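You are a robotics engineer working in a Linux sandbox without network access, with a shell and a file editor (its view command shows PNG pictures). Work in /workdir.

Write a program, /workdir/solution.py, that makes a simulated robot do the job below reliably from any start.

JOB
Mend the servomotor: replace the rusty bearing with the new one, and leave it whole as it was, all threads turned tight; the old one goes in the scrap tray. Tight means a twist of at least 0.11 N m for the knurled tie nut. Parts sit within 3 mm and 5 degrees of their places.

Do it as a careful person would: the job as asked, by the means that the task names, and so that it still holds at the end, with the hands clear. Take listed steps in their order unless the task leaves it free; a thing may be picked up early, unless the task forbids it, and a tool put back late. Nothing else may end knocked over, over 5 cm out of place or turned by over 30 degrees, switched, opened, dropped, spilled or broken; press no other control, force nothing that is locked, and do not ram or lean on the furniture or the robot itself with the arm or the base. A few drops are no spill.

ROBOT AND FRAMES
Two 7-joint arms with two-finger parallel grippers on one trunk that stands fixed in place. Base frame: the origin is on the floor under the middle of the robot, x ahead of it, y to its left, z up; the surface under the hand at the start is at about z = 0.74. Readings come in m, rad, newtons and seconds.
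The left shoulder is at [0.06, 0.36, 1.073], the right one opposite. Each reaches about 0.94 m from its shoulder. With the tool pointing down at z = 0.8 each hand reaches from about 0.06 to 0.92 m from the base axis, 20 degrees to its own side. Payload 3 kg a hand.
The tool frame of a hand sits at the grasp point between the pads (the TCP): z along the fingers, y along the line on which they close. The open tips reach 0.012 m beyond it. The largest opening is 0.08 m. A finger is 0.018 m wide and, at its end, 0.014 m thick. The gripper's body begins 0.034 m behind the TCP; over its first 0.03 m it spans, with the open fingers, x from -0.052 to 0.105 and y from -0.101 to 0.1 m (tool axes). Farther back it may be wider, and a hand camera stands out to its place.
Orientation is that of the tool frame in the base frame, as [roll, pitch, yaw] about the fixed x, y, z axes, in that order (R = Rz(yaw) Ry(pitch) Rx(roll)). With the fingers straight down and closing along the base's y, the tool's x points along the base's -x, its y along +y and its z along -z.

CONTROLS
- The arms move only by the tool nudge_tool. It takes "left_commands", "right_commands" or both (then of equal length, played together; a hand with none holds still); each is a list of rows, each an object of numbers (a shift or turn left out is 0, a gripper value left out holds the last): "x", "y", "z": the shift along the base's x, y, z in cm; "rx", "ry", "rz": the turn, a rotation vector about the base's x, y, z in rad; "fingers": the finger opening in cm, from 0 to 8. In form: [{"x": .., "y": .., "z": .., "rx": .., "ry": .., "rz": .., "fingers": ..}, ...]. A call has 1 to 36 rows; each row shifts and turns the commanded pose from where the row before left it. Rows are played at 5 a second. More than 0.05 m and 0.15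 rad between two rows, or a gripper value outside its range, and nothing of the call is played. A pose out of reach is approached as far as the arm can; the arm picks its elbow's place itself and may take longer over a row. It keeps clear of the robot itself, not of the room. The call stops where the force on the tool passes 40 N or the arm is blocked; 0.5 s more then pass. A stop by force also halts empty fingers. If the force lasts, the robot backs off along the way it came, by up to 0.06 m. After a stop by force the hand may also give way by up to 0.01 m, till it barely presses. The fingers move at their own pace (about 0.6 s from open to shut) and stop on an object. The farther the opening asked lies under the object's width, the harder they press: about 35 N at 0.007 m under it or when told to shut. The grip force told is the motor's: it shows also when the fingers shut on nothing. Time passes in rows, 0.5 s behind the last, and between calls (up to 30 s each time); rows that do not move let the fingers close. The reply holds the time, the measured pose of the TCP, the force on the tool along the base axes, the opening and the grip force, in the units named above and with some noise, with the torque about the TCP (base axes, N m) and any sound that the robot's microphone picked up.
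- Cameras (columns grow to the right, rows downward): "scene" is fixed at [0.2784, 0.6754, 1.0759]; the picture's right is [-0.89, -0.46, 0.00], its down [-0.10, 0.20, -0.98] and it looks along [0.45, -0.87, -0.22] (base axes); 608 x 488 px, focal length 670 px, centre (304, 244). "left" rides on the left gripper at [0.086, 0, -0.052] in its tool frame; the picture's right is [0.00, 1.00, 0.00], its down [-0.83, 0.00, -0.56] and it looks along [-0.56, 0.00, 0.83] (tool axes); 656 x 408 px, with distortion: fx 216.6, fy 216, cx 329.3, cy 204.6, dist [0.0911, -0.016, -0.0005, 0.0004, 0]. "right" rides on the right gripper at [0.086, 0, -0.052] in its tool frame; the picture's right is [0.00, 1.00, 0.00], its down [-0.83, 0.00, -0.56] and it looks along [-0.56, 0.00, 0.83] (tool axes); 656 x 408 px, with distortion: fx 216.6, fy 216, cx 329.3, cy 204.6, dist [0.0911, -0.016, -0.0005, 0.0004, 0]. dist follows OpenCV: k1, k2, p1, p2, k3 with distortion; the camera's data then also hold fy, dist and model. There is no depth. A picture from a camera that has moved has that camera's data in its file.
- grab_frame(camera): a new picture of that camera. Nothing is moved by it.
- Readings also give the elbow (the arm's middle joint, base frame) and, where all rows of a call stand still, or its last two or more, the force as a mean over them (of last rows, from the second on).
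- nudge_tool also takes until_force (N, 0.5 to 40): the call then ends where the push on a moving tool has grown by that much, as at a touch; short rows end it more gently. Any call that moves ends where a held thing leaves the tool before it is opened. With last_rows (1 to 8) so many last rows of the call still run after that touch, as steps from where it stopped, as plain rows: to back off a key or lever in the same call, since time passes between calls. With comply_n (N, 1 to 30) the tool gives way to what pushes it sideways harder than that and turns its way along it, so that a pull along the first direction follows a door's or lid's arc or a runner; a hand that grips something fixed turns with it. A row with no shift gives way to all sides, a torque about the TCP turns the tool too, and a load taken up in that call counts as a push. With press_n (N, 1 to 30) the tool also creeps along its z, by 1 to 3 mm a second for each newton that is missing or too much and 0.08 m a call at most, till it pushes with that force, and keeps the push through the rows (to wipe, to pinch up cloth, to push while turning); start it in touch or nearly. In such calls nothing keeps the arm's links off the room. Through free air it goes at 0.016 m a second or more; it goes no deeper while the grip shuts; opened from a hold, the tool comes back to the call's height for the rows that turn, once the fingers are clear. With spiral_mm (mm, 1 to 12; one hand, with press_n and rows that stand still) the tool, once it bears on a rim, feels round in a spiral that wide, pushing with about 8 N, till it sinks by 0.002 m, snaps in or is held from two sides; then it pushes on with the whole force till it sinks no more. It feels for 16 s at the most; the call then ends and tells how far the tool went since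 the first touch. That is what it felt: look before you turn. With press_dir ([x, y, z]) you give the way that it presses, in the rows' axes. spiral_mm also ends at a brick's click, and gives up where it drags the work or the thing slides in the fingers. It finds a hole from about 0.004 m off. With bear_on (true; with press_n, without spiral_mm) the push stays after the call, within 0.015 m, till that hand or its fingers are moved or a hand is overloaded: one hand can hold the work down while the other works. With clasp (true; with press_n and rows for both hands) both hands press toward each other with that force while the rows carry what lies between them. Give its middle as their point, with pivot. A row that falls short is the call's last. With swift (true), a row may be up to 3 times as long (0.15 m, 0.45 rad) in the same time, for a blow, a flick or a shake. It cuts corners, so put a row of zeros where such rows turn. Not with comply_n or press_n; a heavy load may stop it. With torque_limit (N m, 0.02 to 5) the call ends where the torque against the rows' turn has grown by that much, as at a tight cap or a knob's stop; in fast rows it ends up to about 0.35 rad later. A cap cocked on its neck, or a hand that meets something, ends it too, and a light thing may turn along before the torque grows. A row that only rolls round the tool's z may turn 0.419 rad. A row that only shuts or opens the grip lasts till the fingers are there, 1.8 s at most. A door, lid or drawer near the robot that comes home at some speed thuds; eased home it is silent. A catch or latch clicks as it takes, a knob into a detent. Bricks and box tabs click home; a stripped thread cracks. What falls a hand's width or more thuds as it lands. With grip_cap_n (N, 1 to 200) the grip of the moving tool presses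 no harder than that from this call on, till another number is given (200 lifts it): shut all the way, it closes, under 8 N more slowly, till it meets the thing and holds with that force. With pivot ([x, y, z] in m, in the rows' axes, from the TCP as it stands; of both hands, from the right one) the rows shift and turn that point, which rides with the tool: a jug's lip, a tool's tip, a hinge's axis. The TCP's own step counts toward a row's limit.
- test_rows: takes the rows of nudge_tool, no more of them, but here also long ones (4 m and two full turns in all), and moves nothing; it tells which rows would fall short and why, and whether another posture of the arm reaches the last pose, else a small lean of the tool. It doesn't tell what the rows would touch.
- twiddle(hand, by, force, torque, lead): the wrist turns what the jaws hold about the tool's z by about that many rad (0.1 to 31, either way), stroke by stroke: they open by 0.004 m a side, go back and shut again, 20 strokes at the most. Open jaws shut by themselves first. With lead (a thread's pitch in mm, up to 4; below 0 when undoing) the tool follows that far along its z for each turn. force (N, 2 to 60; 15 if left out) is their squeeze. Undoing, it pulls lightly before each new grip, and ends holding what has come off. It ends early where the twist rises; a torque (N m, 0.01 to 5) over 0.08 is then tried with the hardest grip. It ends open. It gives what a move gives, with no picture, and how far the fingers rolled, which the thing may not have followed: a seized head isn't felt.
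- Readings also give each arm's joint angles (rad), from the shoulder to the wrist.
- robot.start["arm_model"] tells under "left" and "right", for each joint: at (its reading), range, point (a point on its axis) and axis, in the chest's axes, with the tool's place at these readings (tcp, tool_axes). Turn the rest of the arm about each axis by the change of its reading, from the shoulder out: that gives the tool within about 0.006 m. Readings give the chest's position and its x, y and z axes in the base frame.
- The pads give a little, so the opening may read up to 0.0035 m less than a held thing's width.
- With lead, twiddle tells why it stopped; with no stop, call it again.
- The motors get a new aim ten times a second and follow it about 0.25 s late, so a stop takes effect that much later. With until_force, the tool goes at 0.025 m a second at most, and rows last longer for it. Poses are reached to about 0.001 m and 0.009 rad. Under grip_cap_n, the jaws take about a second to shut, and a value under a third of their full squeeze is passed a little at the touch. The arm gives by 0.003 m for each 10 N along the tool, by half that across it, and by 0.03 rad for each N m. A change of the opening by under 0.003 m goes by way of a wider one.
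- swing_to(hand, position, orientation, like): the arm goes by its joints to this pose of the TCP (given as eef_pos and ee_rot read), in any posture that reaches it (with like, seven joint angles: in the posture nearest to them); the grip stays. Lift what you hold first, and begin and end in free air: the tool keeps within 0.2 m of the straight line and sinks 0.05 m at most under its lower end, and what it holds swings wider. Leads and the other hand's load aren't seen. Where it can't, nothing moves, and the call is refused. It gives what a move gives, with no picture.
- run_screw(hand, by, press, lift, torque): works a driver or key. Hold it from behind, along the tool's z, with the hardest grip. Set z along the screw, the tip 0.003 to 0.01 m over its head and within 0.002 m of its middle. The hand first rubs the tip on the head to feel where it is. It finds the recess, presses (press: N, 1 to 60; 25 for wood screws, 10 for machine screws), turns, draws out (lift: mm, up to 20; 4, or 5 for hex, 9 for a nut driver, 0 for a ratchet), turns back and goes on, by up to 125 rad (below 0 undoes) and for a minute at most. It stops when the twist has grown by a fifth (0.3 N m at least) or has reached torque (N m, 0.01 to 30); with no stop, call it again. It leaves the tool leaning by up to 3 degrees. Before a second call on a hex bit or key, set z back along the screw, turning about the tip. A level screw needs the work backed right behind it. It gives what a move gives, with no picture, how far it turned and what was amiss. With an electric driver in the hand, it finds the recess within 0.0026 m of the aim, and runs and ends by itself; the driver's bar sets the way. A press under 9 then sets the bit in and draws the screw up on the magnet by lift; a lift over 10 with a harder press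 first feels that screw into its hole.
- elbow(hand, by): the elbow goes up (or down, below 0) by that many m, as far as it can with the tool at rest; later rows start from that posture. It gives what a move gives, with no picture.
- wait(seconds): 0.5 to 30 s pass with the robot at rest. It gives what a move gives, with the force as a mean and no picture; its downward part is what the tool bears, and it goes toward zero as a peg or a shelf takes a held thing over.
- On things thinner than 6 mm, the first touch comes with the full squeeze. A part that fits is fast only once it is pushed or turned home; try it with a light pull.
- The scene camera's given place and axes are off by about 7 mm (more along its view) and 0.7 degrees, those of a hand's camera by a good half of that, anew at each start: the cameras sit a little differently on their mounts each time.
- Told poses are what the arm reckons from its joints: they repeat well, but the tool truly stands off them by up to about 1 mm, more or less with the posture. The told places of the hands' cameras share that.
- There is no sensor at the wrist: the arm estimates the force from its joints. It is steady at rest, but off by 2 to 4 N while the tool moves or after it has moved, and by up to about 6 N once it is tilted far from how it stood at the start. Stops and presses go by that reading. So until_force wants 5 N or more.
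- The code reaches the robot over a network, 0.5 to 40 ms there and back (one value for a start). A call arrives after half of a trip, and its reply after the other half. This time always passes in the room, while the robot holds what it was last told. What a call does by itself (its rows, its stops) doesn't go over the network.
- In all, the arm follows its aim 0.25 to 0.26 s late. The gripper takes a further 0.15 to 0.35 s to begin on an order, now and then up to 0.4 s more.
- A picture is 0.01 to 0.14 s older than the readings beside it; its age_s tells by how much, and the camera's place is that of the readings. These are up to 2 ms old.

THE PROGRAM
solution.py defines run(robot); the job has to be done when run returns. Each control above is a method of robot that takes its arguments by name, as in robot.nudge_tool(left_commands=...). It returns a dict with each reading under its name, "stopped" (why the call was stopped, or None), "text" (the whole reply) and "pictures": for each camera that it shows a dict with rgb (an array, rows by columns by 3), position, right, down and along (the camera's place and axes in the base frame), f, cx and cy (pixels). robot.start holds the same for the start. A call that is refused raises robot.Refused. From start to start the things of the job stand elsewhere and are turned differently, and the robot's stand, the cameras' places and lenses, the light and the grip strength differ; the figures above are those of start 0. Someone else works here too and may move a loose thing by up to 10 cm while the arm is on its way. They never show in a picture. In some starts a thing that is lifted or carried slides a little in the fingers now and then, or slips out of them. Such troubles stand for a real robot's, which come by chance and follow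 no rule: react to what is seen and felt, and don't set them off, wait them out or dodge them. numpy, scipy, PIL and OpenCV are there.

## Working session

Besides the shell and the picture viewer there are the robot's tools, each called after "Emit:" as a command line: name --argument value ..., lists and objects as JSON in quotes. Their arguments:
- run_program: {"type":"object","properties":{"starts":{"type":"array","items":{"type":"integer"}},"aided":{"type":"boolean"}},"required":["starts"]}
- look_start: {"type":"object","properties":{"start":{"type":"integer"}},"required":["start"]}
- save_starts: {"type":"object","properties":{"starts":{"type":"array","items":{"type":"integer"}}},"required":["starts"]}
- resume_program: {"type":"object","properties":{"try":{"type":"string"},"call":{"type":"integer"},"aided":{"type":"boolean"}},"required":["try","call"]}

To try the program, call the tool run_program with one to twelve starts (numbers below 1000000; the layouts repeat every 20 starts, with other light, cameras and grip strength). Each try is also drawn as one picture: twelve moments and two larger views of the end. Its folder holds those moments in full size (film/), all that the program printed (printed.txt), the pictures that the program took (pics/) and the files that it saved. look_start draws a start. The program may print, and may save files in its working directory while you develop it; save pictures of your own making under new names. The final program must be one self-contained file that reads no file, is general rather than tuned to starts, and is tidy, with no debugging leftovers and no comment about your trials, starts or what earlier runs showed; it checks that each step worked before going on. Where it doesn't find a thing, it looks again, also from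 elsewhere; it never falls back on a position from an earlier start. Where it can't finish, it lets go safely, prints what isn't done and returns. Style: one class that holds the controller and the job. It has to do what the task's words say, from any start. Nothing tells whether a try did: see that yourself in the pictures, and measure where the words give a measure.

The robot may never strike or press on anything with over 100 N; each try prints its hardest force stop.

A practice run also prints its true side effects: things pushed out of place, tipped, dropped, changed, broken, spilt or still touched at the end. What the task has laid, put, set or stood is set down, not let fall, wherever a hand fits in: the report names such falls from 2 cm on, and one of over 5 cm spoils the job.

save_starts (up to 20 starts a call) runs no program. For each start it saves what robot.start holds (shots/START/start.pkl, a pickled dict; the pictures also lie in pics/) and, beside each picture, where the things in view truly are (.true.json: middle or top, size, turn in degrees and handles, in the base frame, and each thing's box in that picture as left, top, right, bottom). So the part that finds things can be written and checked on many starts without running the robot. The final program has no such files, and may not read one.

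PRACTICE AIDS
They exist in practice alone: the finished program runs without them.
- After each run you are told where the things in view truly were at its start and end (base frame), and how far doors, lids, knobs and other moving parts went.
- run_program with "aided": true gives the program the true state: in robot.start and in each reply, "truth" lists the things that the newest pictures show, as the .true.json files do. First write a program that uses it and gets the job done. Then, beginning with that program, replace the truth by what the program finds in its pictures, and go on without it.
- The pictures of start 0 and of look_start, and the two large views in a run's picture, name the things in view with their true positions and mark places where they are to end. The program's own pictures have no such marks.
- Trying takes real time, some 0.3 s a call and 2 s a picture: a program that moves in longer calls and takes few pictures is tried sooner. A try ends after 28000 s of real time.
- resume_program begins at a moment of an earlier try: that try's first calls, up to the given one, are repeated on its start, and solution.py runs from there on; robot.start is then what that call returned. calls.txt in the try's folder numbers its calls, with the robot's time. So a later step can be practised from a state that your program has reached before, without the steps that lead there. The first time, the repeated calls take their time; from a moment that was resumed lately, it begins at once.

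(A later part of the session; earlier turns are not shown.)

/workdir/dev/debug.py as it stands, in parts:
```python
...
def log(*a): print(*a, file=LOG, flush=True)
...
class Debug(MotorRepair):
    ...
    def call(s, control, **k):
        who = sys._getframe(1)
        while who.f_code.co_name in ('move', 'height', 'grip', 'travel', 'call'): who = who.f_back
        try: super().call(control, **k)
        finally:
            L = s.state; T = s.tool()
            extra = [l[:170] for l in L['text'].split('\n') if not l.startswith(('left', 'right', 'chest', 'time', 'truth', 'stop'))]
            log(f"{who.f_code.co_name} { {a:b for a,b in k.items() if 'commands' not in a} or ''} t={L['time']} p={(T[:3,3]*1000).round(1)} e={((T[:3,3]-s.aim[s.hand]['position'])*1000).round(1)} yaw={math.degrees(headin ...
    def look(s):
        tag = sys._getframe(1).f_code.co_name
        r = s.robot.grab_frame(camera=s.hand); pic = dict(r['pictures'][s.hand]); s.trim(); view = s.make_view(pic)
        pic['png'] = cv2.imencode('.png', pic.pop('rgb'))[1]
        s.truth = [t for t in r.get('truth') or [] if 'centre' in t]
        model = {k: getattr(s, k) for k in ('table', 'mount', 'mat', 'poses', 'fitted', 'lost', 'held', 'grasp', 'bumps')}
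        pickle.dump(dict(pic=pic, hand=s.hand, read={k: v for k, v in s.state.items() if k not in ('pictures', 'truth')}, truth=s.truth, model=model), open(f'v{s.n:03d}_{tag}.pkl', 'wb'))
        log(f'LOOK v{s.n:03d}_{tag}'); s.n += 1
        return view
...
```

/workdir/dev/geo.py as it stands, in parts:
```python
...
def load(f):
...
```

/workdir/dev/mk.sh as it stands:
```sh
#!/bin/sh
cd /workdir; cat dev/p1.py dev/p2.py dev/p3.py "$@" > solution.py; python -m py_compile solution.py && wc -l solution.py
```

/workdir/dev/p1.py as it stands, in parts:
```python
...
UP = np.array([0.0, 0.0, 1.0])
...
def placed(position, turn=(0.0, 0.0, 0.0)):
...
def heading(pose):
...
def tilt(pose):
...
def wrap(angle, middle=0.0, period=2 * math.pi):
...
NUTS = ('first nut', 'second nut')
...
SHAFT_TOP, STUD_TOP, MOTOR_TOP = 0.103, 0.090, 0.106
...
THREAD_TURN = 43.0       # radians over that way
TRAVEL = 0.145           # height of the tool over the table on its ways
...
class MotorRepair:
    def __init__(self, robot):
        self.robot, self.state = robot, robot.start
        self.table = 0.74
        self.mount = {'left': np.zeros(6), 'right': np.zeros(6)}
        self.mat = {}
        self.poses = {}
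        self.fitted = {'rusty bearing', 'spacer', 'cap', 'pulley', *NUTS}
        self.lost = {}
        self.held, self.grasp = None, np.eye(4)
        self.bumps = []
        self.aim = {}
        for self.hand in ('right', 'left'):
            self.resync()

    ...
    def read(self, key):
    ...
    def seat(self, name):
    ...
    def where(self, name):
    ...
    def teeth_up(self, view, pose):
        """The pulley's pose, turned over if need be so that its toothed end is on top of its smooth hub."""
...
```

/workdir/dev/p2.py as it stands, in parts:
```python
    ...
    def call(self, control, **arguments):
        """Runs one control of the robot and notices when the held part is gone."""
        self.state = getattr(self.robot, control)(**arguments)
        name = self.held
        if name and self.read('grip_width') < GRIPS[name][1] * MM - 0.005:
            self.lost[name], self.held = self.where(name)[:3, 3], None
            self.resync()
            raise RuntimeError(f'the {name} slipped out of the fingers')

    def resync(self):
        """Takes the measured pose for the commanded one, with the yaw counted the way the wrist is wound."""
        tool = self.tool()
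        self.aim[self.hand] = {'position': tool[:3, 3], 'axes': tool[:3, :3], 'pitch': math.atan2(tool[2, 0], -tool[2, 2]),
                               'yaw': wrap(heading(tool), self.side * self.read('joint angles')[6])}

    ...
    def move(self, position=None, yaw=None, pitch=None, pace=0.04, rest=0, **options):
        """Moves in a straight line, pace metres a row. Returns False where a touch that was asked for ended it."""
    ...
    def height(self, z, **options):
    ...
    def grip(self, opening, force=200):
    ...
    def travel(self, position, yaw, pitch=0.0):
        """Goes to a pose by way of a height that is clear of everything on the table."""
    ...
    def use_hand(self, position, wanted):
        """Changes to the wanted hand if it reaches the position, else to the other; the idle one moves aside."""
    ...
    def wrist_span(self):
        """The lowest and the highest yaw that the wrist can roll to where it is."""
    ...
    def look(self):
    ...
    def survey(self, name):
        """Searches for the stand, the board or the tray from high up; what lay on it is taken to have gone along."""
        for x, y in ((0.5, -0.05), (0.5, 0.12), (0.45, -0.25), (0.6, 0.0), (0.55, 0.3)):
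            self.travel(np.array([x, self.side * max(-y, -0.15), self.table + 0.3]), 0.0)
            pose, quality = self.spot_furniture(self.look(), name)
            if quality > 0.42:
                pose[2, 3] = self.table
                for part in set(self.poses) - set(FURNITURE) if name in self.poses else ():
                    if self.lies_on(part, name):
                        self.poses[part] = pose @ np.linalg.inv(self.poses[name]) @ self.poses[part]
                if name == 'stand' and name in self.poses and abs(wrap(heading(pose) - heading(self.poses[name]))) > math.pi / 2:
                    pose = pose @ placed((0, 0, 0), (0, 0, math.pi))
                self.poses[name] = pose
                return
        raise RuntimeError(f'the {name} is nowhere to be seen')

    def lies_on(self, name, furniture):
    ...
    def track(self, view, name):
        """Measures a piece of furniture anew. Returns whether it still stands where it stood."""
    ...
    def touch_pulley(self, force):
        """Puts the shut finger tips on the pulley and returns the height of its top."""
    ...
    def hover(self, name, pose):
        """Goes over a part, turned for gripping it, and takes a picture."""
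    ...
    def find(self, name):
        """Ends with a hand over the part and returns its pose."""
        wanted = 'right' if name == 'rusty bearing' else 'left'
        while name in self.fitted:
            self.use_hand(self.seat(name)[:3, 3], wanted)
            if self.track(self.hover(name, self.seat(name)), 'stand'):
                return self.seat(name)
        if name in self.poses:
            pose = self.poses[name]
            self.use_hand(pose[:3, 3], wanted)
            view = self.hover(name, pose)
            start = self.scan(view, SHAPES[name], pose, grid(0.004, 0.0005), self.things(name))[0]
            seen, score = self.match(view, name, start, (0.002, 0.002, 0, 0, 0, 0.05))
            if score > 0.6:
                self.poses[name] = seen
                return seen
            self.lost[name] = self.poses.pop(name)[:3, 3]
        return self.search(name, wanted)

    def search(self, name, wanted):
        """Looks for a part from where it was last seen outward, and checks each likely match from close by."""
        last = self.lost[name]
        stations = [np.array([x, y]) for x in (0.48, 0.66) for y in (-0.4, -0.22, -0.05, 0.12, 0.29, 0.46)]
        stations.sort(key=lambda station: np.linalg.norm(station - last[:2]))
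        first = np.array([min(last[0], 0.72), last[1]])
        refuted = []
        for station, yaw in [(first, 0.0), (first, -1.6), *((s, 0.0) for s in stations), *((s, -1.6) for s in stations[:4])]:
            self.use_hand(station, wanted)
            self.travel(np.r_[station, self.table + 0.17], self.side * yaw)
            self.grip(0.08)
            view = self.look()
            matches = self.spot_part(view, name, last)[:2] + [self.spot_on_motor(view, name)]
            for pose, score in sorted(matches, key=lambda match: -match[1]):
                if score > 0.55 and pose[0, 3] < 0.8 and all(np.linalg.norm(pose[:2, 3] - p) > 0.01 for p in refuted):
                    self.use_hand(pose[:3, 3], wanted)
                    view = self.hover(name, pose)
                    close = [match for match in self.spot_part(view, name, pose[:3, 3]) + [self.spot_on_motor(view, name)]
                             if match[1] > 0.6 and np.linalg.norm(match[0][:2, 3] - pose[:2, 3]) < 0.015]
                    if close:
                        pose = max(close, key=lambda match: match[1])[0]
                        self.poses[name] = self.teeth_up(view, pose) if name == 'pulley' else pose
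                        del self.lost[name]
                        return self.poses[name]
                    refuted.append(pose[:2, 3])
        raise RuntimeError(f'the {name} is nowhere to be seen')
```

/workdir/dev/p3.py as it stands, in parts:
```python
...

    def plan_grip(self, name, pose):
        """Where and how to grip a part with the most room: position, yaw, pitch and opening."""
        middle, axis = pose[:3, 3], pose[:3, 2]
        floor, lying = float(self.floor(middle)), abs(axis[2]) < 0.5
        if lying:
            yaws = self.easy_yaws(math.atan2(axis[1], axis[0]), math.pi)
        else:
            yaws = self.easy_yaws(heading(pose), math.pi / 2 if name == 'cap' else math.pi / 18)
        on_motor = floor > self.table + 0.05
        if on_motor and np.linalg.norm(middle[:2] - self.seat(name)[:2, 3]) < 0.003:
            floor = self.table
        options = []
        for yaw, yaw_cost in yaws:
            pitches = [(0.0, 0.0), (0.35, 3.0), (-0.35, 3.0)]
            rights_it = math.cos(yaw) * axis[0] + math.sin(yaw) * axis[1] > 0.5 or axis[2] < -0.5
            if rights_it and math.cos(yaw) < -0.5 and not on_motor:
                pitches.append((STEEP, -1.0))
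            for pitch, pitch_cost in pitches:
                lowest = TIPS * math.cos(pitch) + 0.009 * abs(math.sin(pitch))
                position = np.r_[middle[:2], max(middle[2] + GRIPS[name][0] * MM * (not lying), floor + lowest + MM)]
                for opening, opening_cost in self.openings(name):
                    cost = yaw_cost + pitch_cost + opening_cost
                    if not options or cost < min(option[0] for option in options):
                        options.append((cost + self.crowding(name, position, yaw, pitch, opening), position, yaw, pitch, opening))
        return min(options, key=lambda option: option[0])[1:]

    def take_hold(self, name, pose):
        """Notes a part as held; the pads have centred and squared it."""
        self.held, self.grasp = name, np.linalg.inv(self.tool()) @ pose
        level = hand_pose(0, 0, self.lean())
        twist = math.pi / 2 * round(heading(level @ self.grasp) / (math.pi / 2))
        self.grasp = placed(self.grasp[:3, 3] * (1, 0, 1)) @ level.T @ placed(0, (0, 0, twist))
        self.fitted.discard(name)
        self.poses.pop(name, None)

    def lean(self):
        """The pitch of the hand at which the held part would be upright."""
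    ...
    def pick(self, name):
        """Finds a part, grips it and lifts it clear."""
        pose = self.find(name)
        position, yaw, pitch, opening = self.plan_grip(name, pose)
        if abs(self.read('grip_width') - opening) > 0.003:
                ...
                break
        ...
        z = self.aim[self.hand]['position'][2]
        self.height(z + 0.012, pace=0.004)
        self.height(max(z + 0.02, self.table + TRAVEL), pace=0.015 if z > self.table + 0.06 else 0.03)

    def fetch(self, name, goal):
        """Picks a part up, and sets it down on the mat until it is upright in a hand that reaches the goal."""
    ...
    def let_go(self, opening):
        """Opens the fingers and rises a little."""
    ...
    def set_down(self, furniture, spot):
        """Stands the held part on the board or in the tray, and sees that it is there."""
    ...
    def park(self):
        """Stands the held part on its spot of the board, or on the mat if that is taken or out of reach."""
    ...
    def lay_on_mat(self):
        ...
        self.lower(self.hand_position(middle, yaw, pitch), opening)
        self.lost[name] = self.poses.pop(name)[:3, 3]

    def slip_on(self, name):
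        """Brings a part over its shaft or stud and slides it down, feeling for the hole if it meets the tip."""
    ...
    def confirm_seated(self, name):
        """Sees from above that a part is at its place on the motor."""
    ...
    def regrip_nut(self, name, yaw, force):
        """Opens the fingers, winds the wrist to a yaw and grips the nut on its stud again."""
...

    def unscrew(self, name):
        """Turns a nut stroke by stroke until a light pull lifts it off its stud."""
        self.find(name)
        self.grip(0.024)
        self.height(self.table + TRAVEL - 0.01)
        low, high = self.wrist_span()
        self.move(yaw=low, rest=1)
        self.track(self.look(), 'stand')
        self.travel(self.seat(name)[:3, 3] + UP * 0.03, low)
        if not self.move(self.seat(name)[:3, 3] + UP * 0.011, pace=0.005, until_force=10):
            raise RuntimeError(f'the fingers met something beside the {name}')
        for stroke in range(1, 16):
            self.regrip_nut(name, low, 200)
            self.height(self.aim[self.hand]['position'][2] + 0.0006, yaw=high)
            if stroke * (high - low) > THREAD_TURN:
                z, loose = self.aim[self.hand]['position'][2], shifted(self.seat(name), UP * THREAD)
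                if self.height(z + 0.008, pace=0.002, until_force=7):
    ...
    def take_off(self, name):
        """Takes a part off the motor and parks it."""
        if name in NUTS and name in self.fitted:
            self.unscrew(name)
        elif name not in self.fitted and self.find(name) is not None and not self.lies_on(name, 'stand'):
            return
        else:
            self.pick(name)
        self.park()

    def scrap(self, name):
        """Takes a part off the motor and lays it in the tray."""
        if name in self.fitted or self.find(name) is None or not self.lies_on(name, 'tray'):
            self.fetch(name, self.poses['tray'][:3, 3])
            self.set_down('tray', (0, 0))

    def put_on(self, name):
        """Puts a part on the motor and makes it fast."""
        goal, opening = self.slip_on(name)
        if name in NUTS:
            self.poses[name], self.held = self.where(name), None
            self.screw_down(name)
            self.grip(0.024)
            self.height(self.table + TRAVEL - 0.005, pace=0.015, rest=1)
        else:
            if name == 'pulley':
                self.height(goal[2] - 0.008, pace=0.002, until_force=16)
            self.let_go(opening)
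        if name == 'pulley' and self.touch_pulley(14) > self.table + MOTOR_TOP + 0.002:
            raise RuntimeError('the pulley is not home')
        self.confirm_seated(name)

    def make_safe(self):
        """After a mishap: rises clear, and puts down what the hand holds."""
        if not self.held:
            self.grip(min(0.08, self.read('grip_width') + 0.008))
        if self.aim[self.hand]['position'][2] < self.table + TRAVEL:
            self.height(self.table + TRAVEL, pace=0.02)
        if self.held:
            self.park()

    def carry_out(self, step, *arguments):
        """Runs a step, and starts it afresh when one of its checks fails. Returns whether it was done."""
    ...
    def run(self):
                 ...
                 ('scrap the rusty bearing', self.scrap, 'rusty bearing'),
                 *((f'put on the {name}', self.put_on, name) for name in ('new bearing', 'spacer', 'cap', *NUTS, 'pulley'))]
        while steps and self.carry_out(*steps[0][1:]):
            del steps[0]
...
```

```bash
cd /workdir && awk '/STEP take_off cap/,/STEP take_off spacer/' runs/018_start3/log.txt | cut -c1-200; awk '/STEP put_on cap/,/STEP put_on first/' runs/018_start3/log.txt | cut -c1-200 | head -16
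```

```text
## STEP take_off cap
   PLAN cap [528.7 -60.6 818.8] [19.  0.] 0.071 crowd 0.01
hover {'grip_cap_n': 200} t=304.0 p=[655.6 296.9 800.5] e=[-0.2  0.  -0. ] yaw=-10 pitch=-0 F=[0.0, -1.1, -0.2] w=0.0709 g=0.1 q7=-0.091  
hover  t=305.1 p=[655.4 297.2 885.4] e=[-0.4  0.3 -0.4] yaw=-10 pitch=-0 F=[-0.3, -0.7, 0.6] w=0.0709 g=0.1 q7=-0.084  
hover  t=307.6 p=[529.3 -59.7 885.4] e=[ 0.6  0.9 -0.4] yaw=19 pitch=-0 F=[0.5, -0.6, 1.1] w=0.0709 g=0.0 q7=1.089  
hover  t=308.7 p=[528.1 -59.8 864. ] e=[-0.6  0.8  0.2] yaw=19 pitch=-0 F=[-0.7, -0.4, 0.3] w=0.0709 g=0.2 q7=1.086  
LOOK v024_hover
   MATCH track stand q=0.62 [529.1 -60.6 740.8] h=109 t=0 err=[  0.1  -0.6 -44.2] true yaw=-71.0 tilt=0
   PLAN cap [529.1 -60.6 818.8] [19.  0.] 0.071 crowd 0.01
pick  t=309.9 p=[529.7 -60.1 863.9] e=[0.6 0.5 0. ] yaw=19 pitch=-0 F=[0.2, -1.9, 0.0] w=0.0709 g=0.0 q7=1.084  
pick {'until_force': 10} t=312.4 p=[529.4 -60.6 819.2] e=[ 0.3 -0.   0.4] yaw=19 pitch=-0 F=[0.4, -0.1, 1.0] w=0.0709 g=0.3 q7=1.087  
pick {'grip_cap_n': 200} t=313.8 p=[529.5 -60.5 819.2] e=[0.4 0.1 0.4] yaw=20 pitch=-0 F=[1.9, -0.9, 0.7] w=0.0577 g=39.9 q7=1.094  
pick  t=315.1 p=[529.  -60.2 830.2] e=[-0.1  0.4 -0.6] yaw=20 pitch=-0 F=[0.6, -0.9, -1.2] w=0.0577 g=40.2 q7=1.094  
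pick  t=316.4 p=[529.7 -60.8 885.6] e=[ 0.6 -0.2 -0.2] yaw=20 pitch=-0 F=[0.0, -1.1, -0.7] w=0.0577 g=39.9 q7=1.091  
bring  t=318.5 p=[667.1 213.9 886.1] e=[0.4 0.3 0.3] yaw=-9 pitch=-0 F=[0.1, -1.9, -0.6] w=0.0577 g=39.9 q7=0.07  
bring  t=320.0 p=[667.3 213.9 799.1] e=[ 0.6  0.3 -0.1] yaw=-10 pitch=-0 F=[0.8, -0.9, -0.4] w=0.0577 g=39.8 q7=0.068  
LOOK v025_bring
   GRASP cap [0.4 0.  6. ] slid=-0.4 lean=-1 err=[ 0.9 -1.1  0.1] true yaw=-100.0 tilt=0
   MATCH track board q=0.57 [620.2 268.5 740.8] h=-100 t=0 err=[ 0.2  0.5 -9.2] true yaw=-100.0 tilt=0
bring  t=320.9 p=[667.1 215.  792. ] e=[0. 0. 0.] yaw=-10 pitch=-0 F=[0.6, -0.9, 1.8] w=0.0477 g=0.0 q7=0.066  
## TROUBLE the cap slipped out of the fingers
make_safe {'grip_cap_n': 200} t=322.2 p=[667.1 215.  790.9] e=[ 0.   0.  -1.1] yaw=-10 pitch=-0 F=[1.0, -1.8, 0.8] w=0.0556 g=0.1 q7=0.066  
make_safe  t=323.7 p=[666.6 214.9 885.1] e=[-0.5 -0.1 -0.7] yaw=-10 pitch=-0 F=[-0.4, -1.0, 1.2] w=0.0556 g=0.1 q7=0.072  
## search cap
search  t=325.0 p=[666.7 214.7 910.3] e=[ 0.  -0.3 -0.5] yaw=-0 pitch=-0 F=[-0.4, -2.0, 1.1] w=0.0556 g=0.1 q7=0.232  
search {'grip_cap_n': 200} t=326.1 p=[666.7 214.6 910.3] e=[ 0.  -0.4 -0.5] yaw=-0 pitch=-0 F=[-0.3, -2.4, 1.4] w=0.0797 g=0.1 q7=0.232  
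LOOK v026_search
   SPOT cap q=0.90 [666.7 214.4 759.8] h=80 t=0 err=[ 0.7 -0.6 -0.2] true yaw=-100.0 tilt=0
   SPOT cap q=0.30 [827.8  48.9 750.8] h=-119 t=180 err=[ 161.8 -166.1   -9.2] true yaw=-100.0 tilt=0
   SPOT cap q=0.29 [789.9 212.5 750.8] h=-174 t=180 err=[123.9  -2.5  -9.2] true yaw=-100.0 tilt=0
   MATCH <genexpr> cap q=0.00 [529.1 -60.6 812.8] h=109 t=0 err=[-136.9 -275.6   52.8] true yaw=-100.0 tilt=0
   MATCH <genexpr> cap q=0.00 [529.1 -60.6 815.8] h=109 t=0 err=[-136.9 -275.6   55.8] true yaw=-100.0 tilt=0
   PLAN cap [666.7 214.4 765.8] [-10.   0.] 0.071 crowd 0.0
hover {'grip_cap_n': 200} t=330.4 p=[666.7 214.6 910.3] e=[ 0.  -0.2 -0.2] yaw=-0 pitch=-0 F=[0.3, -2.3, 1.2] w=0.0707 g=0.0 q7=0.232  
hover  t=331.3 p=[666.5 214.2 885.8] e=[-0.2 -0.2  0. ] yaw=-10 pitch=-0 F=[0.9, -1.6, 1.4] w=0.0707 g=0.1 q7=0.068  
hover  t=332.8 p=[666.8 214.3 800.7] e=[ 0.1 -0.1 -0.1] yaw=-10 pitch=-0 F=[1.0, -0.7, 1.1] w=0.0707 g=0.0 q7=0.075  
LOOK v027_hover
   SPOT cap q=0.70 [667.1 214.2 759.8] h=80 t=0 err=[ 1.1 -0.8 -0.2] true yaw=-100.0 tilt=0
   SPOT cap q=0.34 [939.1 218.5 750.8] h=2 t=0 err=[273.1   3.5  -9.2] true yaw=-100.0 tilt=0
   SPOT cap q=0.31 [819.7 213.6 750.8] h=-178 t=180 err=[153.7  -1.4  -9.2] true yaw=-100.0 tilt=0
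   MATCH <genexpr> cap q=0.00 [529.1 -60.6 812.8] h=109 t=0 err=[-136.9 -275.6   52.8] true yaw=-100.0 tilt=0
   MATCH <genexpr> cap q=0.00 [529.1 -60.6 815.8] h=109 t=0 err=[-136.9 -275.6   55.8] true yaw=-100.0 tilt=0
## STEP take_off spacer
## STEP put_on cap
   PLAN cap [667.1 214.2 765.8] [-10.   0.] 0.071 crowd 0.0
hover {'grip_cap_n': 200} t=432.9 p=[528.9 -60.5 861.9] e=[-0.2 -0.  -0.2] yaw=19 pitch=0 F=[0.5, -1.7, 0.8] w=0.0712 g=0.0 q7=1.101  
hover  t=433.6 p=[528.8 -60.4 885.4] e=[-0.3  0.1 -0.4] yaw=19 pitch=0 F=[1.7, -1.3, 0.8] w=0.0712 g=0.0 q7=1.098  
hover  t=435.9 p=[666.4 214.5 885.9] e=[-0.7  0.3  0.1] yaw=-11 pitch=-0 F=[0.6, -1.6, 1.3] w=0.0712 g=0.0 q7=0.086  
hover  t=437.4 p=[667.1 214.  800.9] e=[-0.  -0.2  0.1] yaw=-11 pitch=0 F=[0.5, -0.6, 1.9] w=0.0712 g=0.1 q7=0.094  
LOOK v040_hover
   MATCH find cap q=0.77 [667.  214.1 759.8] h=80 t=0 err=[ 1.  -0.9 -0.2] true yaw=-100.0 tilt=0
   PLAN cap [667.  214.1 765.8] [-10.   0.] 0.071 crowd 0.0
pick  t=438.7 p=[667.  214.  801.1] e=[-0.  -0.1  0.2] yaw=-11 pitch=0 F=[0.6, -0.7, 1.9] w=0.0712 g=0.0 q7=0.094  
pick {'until_force': 10} t=440.8 p=[666.8 213.9 765.7] e=[-0.2 -0.2 -0.1] yaw=-11 pitch=0 F=[-0.8, 0.7, 1.2] w=0.0712 g=0.1 q7=0.098  
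pick {'grip_cap_n': 200} t=442.4 p=[666.8 213.8 765.7] e=[-0.2 -0.3 -0.1] yaw=-10 pitch=0 F=[0.4, 0.2, 0.5] w=0.0577 g=40.3 q7=0.099  
pick  t=443.7 p=[666.4 213.8 777.2] e=[-0.6 -0.3 -0.6] yaw=-10 pitch=0 F=[0.3, -1.1, -1.0] w=0.0577 g=40.1 q7=0.098  
pick  t=445.0 p=[666.7 214.1 886.1] e=[-0.3  0.   0.3] yaw=-10 pitch=0 F=[0.9, -2.0, 0.2] w=0.0578 g=0.1 q7=0.086  ['heard: thud']
bring  t=446.2 p=[631.8 142.3 887.6] e=[0. 0. 0.] yaw=-3 pitch=-0 F=[-0.1, -3.3, 1.6] w=0.0 g=20.6 q7=0.346 stopped in row 4 (left hand): the held thing left the tool; the commanded pose is now the me
## TROUBLE the cap slipped out of the fingers
```

```bash
cd /workdir && grep -h "tight" runs/017_start{0,3,2,6}/printed.txt; grep -h "^yaws" runs/017_start{0,3,2,6}/log.txt; grep -B1 "^twidd" runs/017_start0/log.txt | cut -c1-330; grep -h -B1 "'hand': 'left', 'by'" runs/018_start*/log.txt | grep -o "t=[0-9.]*" | paste - -; head -5 runs/018_start0/calls.txt | cut -c1-200; ls runs/018_start0 | head -12
```

```text
 tight True 0.017 [123.0, -104.0, -107.0] -111.0 -118.0 -88.0
 tight True 1.082 [128.0, -94.0, -99.0] -106.0 -113.0 -88.0
 tight True 0.035 [81.0, -152.0, -157.0] -160.0 -168.0 -136.0
 tight True 0.035 [71.0, -149.0, -155.0] -158.0 -167.0 -137.0
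 tight True 0.017 [-176.0, -60.0, -67.0] -72.0 -79.0 -49.0
 tight True 0.035 [158.0, -58.0, -65.0] -69.0 -79.0 -49.0
yaws [-5.0, 75.0, 155.0, -122.0, -41.0, 40.0, 123.0, -104.0, -107.0]
yaws [-6.0, 75.0, 153.0, -123.0, -43.0, 38.0, 128.0, -94.0, -99.0]
yaws [-55.0, 26.0, 105.0, -168.0, -84.0, -5.0, 81.0, -152.0, -157.0]
yaws [-56.0, 24.0, 104.0, -172.0, -92.0, -12.0, 71.0, -149.0, -155.0]
yaws [33.0, 114.0, -163.0, -83.0, 5.0, 95.0, -176.0, -60.0, -67.0]
yaws [32.0, 111.0, -166.0, -86.0, -3.0, 79.0, 158.0, -58.0, -65.0]
nudge grip {'grip_cap_n': 200} t=519.5 p=[693.4  -6.2 842.2] e=[-0.2 -0.5 -0.3] yaw=-28.7 tilt=[-0. -0.] F=[1.7, 0.3, 1.7] Mz=0.04 w=0.0158 g=34.5 q7=0.054  
twidd  {'hand': 'left', 'by': 9.0, 'force': 30, 'torque': 0.12, 'lead': 0.8} t=531.0 p=[693.4  -6.3 842.2] e=[-0.2 -0.6 -0.3] yaw=-30.7 tilt=[ 0.1 -0. ] F=[1.0, -0.2, 0.8] Mz=0.07 w=0.0259 g=0.2 q7=0.023 the twist at the wrist rose to the torque asked for ['fingers rolled: 0.017', 'strokes: 2']
--
nudge grip {'grip_cap_n': 200} t=647.9 p=[648.1 -54.9 842.4] e=[-0.3 -0.6 -0.1] yaw=-28.6 tilt=[-0.2  0.2] F=[1.0, -0.3, 0.9] Mz=0.02 w=0.0159 g=34.7 q7=0.169  
twidd  {'hand': 'left', 'by': 9.0, 'force': 30, 'torque': 0.12, 'lead': 0.8} t=671.1 p=[647.9 -55.2 842.7] e=[-0.5 -0.9  0.2] yaw=-99.8 tilt=[0.  0.4] F=[2.1, 0.4, -0.5] Mz=0.0 w=0.0256 g=0.1 q7=-0.955 the twist at the wrist rose to the torque asked for ['fingers rolled: 1.082', 'strokes: 4']
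t=559.6	t=571.4
t=690.3	t=702.1
t=612.5	t=623.8
t=745.2	t=756.5
1 2.0 s nudge_tool
2 2.7 s nudge_tool
3 4.8 s nudge_tool
4 4.9 s grab_frame
5 9.0 s nudge_tool
calls.txt
film
film.png
log.txt
pics
printed.txt
solution.py
v000_survey.pkl
v001_learn_camera.pkl
v002_learn_camera.pkl
v003_learn_camera.pkl
v004_learn_camera.pkl
```

```bash
cd /workdir && python - <<'E'
def sub(path, pairs):
    s=open(path).read()
    for a,b in pairs:
        assert s.count(a)==1,(path,a,s.count(a))
        s=s.replace(a,b)
    open(path,'w').write(s)
sub('dev/p1.py',[("        self.bumps = []\n","        self.bumps = []\n        self.undone = dict.fromkeys(NUTS, 0.0)\n")])
sub('dev/p2.py',[
("""            self.lost[name], self.held = self.where(name)[:3, 3], None
""","""            self.lose(name)
"""),
("""    def resync(self):""","""    def lose(self, name):
        \"\"\"Notes that a part is no longer where the model has it.\"\"\"
        self.lost[name], self.held = self.where(name), None
        self.fitted.discard(name)
        self.poses.pop(name, None)

    def resync(self):"""),
("""        for x, y in ((0.5, -0.05), (0.5, 0.12), (0.45, -0.25), (0.6, 0.0), (0.55, 0.3)):
            self.travel(np.array([x, self.side * max(-y, -0.15), self.table + 0.3]), 0.0)
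""","""        for x, y in ((0.5, 0.05), (0.5, 0.28), (0.5, -0.12), (0.62, 0.05), (0.4, 0.1)):
            self.travel(np.array([x, self.side * y, self.table + 0.3]), 0.0)
"""),
("""        while name in self.fitted:
            self.use_hand(self.seat(name)[:3, 3], wanted)
            if self.track(self.hover(name, self.seat(name)), 'stand'):
                return self.seat(name)
""","""        if name in self.fitted:
            self.use_hand(self.seat(name)[:3, 3], wanted)
            if not self.track(self.hover(name, self.seat(name)), 'stand'):
                raise RuntimeError('the stand has been moved')
            return self.seat(name)
"""),
("            self.lost[name] = self.poses.pop(name)[:3, 3]\n        return self.search","            self.lose(name)\n        return self.search"),
("        last = self.lost[name]\n","        last = self.lost[name][:3, 3]\n"),
("""                        self.poses[name] = self.teeth_up(view, pose) if name == 'pulley' else pose
                        del self.lost[name]
                        return self.poses[name]
""","""                        if name == 'pulley':
                            pose = self.teeth_up(view, pose)
                        elif name == 'cap' and tilt(pose) < 0.5:
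                            pose = placed(pose[:3, 3], (0, 0, wrap(heading(pose), heading(self.lost[name]), math.pi / 2)))
                        self.poses[name] = pose
                        del self.lost[name]
                        return pose
"""),
])
sub('dev/p3.py',[
("""        if on_motor and np.linalg.norm(middle[:2] - self.seat(name)[:2, 3]) < 0.003:""","""        if self.on_axis(name, pose):"""),
("""    def plan_grip(self, name, pose):""","""    def on_axis(self, name, pose):
        \"\"\"Whether a part in this pose is upright on its own shaft or stud.\"\"\"
        return np.linalg.norm(pose[:2, 3] - self.seat(name)[:2, 3]) < 0.003 and tilt(pose) < 0.3

    def plan_grip(self, name, pose):"""),
("""        self.height(z + 0.012, pace=0.004)
""","""        if not self.height(z + 0.012, pace=0.004, until_force=30 if name == 'pulley' else 15):
            self.held, self.poses[name] = None, pose
            raise RuntimeError(f'the {name} does not come free')
"""),
("""        self.lost[name] = self.poses.pop(name)[:3, 3]

    def slip_on""","""        self.lose(name)

    def slip_on"""),
("""            self.lost[name] = self.poses.pop(name)[:3, 3]
            raise RuntimeError(f'the {name} is not seen""","""            self.lose(name)
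            raise RuntimeError(f'the {name} is not seen"""),
("""            self.fitted.discard(name)
            self.poses.pop(name, None)
            self.lost[name] = self.seat(name)[:3, 3]
""","""            self.lose(name)
"""),
("""    def unscrew(self, name):
        \"\"\"Turns a nut stroke by stroke until a light pull lifts it off its stud.\"\"\"
        self.find(name)
        self.grip(0.024)
        self.height(self.table + TRAVEL - 0.01)
        low, high = self.wrist_span()
        self.move(yaw=low, rest=1)
        self.track(self.look(), 'stand')
        self.travel(self.seat(name)[:3, 3] + UP * 0.03, low)
        if not self.move(self.seat(name)[:3, 3] + UP * 0.011, pace=0.005, until_force=10):
            raise RuntimeError(f'the fingers met something beside the {name}')
        for stroke in range(1, 16):
            self.regrip_nut(name, low, 200)
            self.height(self.aim[self.hand]['position'][2] + 0.0006, yaw=high)
            if stroke * (high - low) > THREAD_TURN:
""","""    def straddle_nut(self, name):
        \"\"\"Lowers the open fingers round a nut on its stud.\"\"\"
        self.find(name)
        self.grip(0.024)
        if not self.move(self.seat(name)[:3, 3] + UP * 0.011, pace=0.005, until_force=10):
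            raise RuntimeError(f'the fingers met something beside the {name}')

    def unscrew(self, name):
        \"\"\"Turns a nut stroke by stroke until a light pull lifts it off its stud.\"\"\"
        self.straddle_nut(name)
        low, high = self.wrist_span()
        for _ in range(15):
            self.regrip_nut(name, low, 200)
            self.height(self.aim[self.hand]['position'][2] + 0.0006, yaw=high)
            self.undone[name] += high - low
            if self.undone[name] > THREAD_TURN:
"""),
("""        if name in NUTS and name in self.fitted:
            self.unscrew(name)
        elif name not in self.fitted and self.find(name) is not None and not self.lies_on(name, 'stand'):
            return
        else:
            self.pick(name)
        self.park()
""","""        if name not in self.fitted:
            self.find(name)
            if not self.lies_on(name, 'stand'):
                return
        if name in NUTS and self.on_axis(name, self.where(name)):
            self.unscrew(name)
        else:
            self.pick(name)
        self.park()
"""),
("""        if name in self.fitted or self.find(name) is None or not self.lies_on(name, 'tray'):
            self.fetch(name, self.poses['tray'][:3, 3])
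            self.set_down('tray', (0, 0))
""","""        beyond_fingers = self.bumps and name in self.poses and self.lies_on(name, 'tray')
        if not beyond_fingers:
            self.fetch(name, self.poses['tray'][:3, 3])
            self.set_down('tray', (0, 0))
"""),
("""        goal, opening = self.slip_on(name)
        if name in NUTS:
            self.poses[name], self.held = self.where(name), None
            self.screw_down(name)
            self.grip(0.024)
            self.height(self.table + TRAVEL - 0.005, pace=0.015, rest=1)
        else:
            if name == 'pulley':
                self.height(goal[2] - 0.008, pace=0.002, until_force=16)
            self.let_go(opening)
        if name == 'pulley' and self.touch_pulley(14) > self.table + MOTOR_TOP + 0.002:
            raise RuntimeError('the pulley is not home')
        self.confirm_seated(name)
""","""        goal, opening = self.slip_on(name)
        if name == 'pulley':
            self.height(goal[2] - 0.008, pace=0.002, until_force=16)
        self.let_go(opening)
        if name == 'pulley' and self.touch_pulley(14) > self.table + MOTOR_TOP + 0.002:
            raise RuntimeError('the pulley is not home')
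        self.confirm_seated(name)

    def screw_on(self, name):
        \"\"\"Puts a nut on its stud and turns it tight.\"\"\"
        if name in self.lost:
            self.find(name)
        if self.on_axis(name, self.where(name)):
            self.straddle_nut(name)
        else:
            self.slip_on(name)
            self.poses[name], self.held = self.where(name), None
        self.screw_down(name)
        self.grip(0.024)
        self.height(self.table + TRAVEL - 0.005, pace=0.015, rest=1)
        self.confirm_seated(name)
"""),
("\"\"\"Puts a part on the motor and makes it fast.\"\"\"","\"\"\"Puts a part on the shaft; the pulley is pushed until it has snapped home.\"\"\""),
("""                 *((f'put on the {name}', self.put_on, name) for name in ('new bearing', 'spacer', 'cap', *NUTS, 'pulley'))]
""","""                 *((f'put on the {name}', self.put_on, name) for name in ('new bearing', 'spacer', 'cap')),
                 *((f'screw on the {name}', self.screw_on, name) for name in NUTS),
                 ('put on the pulley', self.put_on, 'pulley')]
"""),
])
sub('dev/debug.py',[("""            log(f"{who""","""            nuts = [t for t in L.get('truth') or [] if 'nut' in t['name'] and np.linalg.norm(t['centre'] - T[:3, 3]) < 0.02]
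            if nuts: extra.append(f"nut {nuts[0]['yaw']} {nuts[0]['centre'][2]} {nuts[0]['tilt']}"); s.nut = nuts[0]['yaw']
            if any('crack' in x for x in extra): print('CRACK', L['time'])
            log(f"{who"""),
("    def carry_out(s","""    nut = None
    def screw_down(s, name):
        first = s.nut; super().screw_down(name)
        if first is not None: print('beyond', wrap(first - s.nut, 0, 360), end='; ')
    def carry_out(s"""),
("('table', 'mount', 'mat', 'poses', 'fitted', 'lost', 'held', 'grasp', 'bumps')","('table', 'mount', 'mat', 'poses', 'fitted', 'lost', 'held', 'grasp', 'bumps', 'undone', 'hand')")])
E
cat > dev/resume.py <<'E'
# usage: resume.py RUNDIR VIEWNUMBER snippetfile  -> writes solution.py, prints the call to resume at
import sys,glob,pickle,base64
run,k,snip=sys.argv[1],int(sys.argv[2]),sys.argv[3]
d=pickle.load(open(glob.glob(f'runs/{run}/v{k:03d}_*.pkl')[0],'rb')); m=d['model']; m['hand']=d['hand']
grabs=[int(l.split()[0]) for l in open(f'runs/{run}/calls.txt') if 'grab_frame' in l]
src=''.join(open(f'dev/{p}.py').read() for p in ('p1','p2','p3','debug'))
body=''.join('        '+l for l in open(snip))
src+=f'''
import base64
def run(robot):
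    s = Debug(robot); s.__dict__.update(pickle.loads(base64.b64decode({base64.b64encode(pickle.dumps(m))!r})))
    try:
{body}
    except Exception: print(traceback.format_exc()[-900:])
    print('t', s.state['time'], 'looks', s.n)
'''
open('solution.py','w').write(src); compile(src,'s','exec'); print('call',grabs[k]-1,'held',m['held'])
E
ls runs/018_start0/*.pkl | sed 's/.*\/v//; s/.pkl//' | tr '\n' ' '; grep -n "STEP" runs/018_start0/log.txt | head -0; grep -E "STEP|LOOK" runs/018_start0/log.txt | tr '\n' ' ' | sed 's/LOOK v0//g; s/## STEP/\n/g'; grep -h -A3 "grip_cap_n': 200.*w=0.018[0-9]" runs/018_start0/log.txt | head -3 | cut -c1-170
```

```text
000_survey 001_learn_camera 002_learn_camera 003_learn_camera 004_learn_camera 005_learn_camera 006_survey 007_survey 008_learn_camera 009_learn_camera 010_learn_camera 011_learn_camera 012_learn_camera 013_hover 014_bring 015_set_down 016_hover 017_unscrew 018_bring 019_set_down 020_hover 021_unscrew 022_bring 023_set_down 024_hover 025_bring 026_set_down 027_hover 028_bring 029_set_down 030_hover 031_bring 032_set_down 033_hover 034_bring 035_confirm_seated 036_hover 037_bring 038_confirm_seated 039_hover 040_bring 041_confirm_seated 042_hover 043_bring 044_confirm_seated 045_hover 046_bring 047_confirm_seated 048_hover 049_bring 050_confirm_seated 
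 set_up 00_survey 01_learn_camera 02_learn_camera 03_learn_camera 04_learn_camera 05_learn_camera 06_survey 07_survey 08_learn_camera 09_learn_camera 10_learn_camera 11_learn_camera 12_learn_camera 
 take_off pulley 13_hover 14_bring 15_set_down 
 take_off first nut 16_hover 17_unscrew 18_bring 19_set_down 
 take_off second nut 20_hover 21_unscrew 22_bring 23_set_down 
 take_off cap 24_hover 25_bring 26_set_down 
 take_off spacer 27_hover 28_bring 29_set_down 
 scrap rusty bearing 30_hover 31_bring 32_set_down 
 put_on new bearing 33_hover 34_bring 35_confirm_seated 
 put_on spacer 36_hover 37_bring 38_confirm_seated 
 put_on cap 39_hover 40_bring 41_confirm_seated 
 put_on first nut 42_hover 43_bring 44_confirm_seated 
 put_on second nut 45_hover 46_bring 47_confirm_seated 
 put_on pulley 48_hover 49_bring 50_confirm_seated 
 withdraw pick {'grip_cap_n': 200} t=77.8 p=[670.7 -30.5 843.1] e=[ 0.4 -0.2  0.5] yaw=12 pitch=-0 F=[1.1, 0.0, 1.4] w=0.0189 g=34.8 q7=0.85  
pick  t=79.1 p=[670.7 -30.5 855.3] e=[ 0.4 -0.2  0.7] yaw=12 pitch=-0 F=[0.5, 0.1, -0.8] w=0.0189 g=35.0 q7=0.85  ['heard: pop']
pick  t=80.2 p=[670.4 -30.2 884.4] e=[ 0.1  0.1 -0.2] yaw=12 pitch=-0 F=[-0.1, 0.7, -0.1] w=0.0189 g=34.8 q7=0.846  
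```

```bash
cd /workdir && ls && ls dev && wc -l dev/p1.py dev/p2.py dev/p3.py dev/debug.py && cat dev/mk.sh && ls runs | tail -20
```

```text
__pycache__
dev
pics
runs
shots
solution.py
start0
aided.py
base.py
c1.py
debug.py
e1.py
e10.py
e11.py
e12.py
e2.py
e3.py
e4.py
e5.py
e6.py
e7.py
e8.py
e9.py
g.py
geo.py
h.py
mk.sh
mont.py
p1.py
p2.py
p3.py
resume.py
t1.py
t_cal.py
t_col.py
t_geo.py
t_geo2.py
t_held.py
t_part.py
t_seat.py
t_survey.py
t_survey2.py
vis.py
  482 dev/p1.py
  247 dev/p2.py
  359 dev/p3.py
   70 dev/debug.py
 1158 total
#!/bin/sh
cd /workdir; cat dev/p1.py dev/p2.py dev/p3.py "$@" > solution.py; python -m py_compile solution.py && wc -l solution.py
014_start7
014_start8
015_start4
015_start8
016_start3
016_start8
017_start0
017_start1
017_start13
017_start14
017_start19
017_start2
017_start3
017_start5
017_start6
017_start7
017_start8
017_start9
018_start0
018_start3
```

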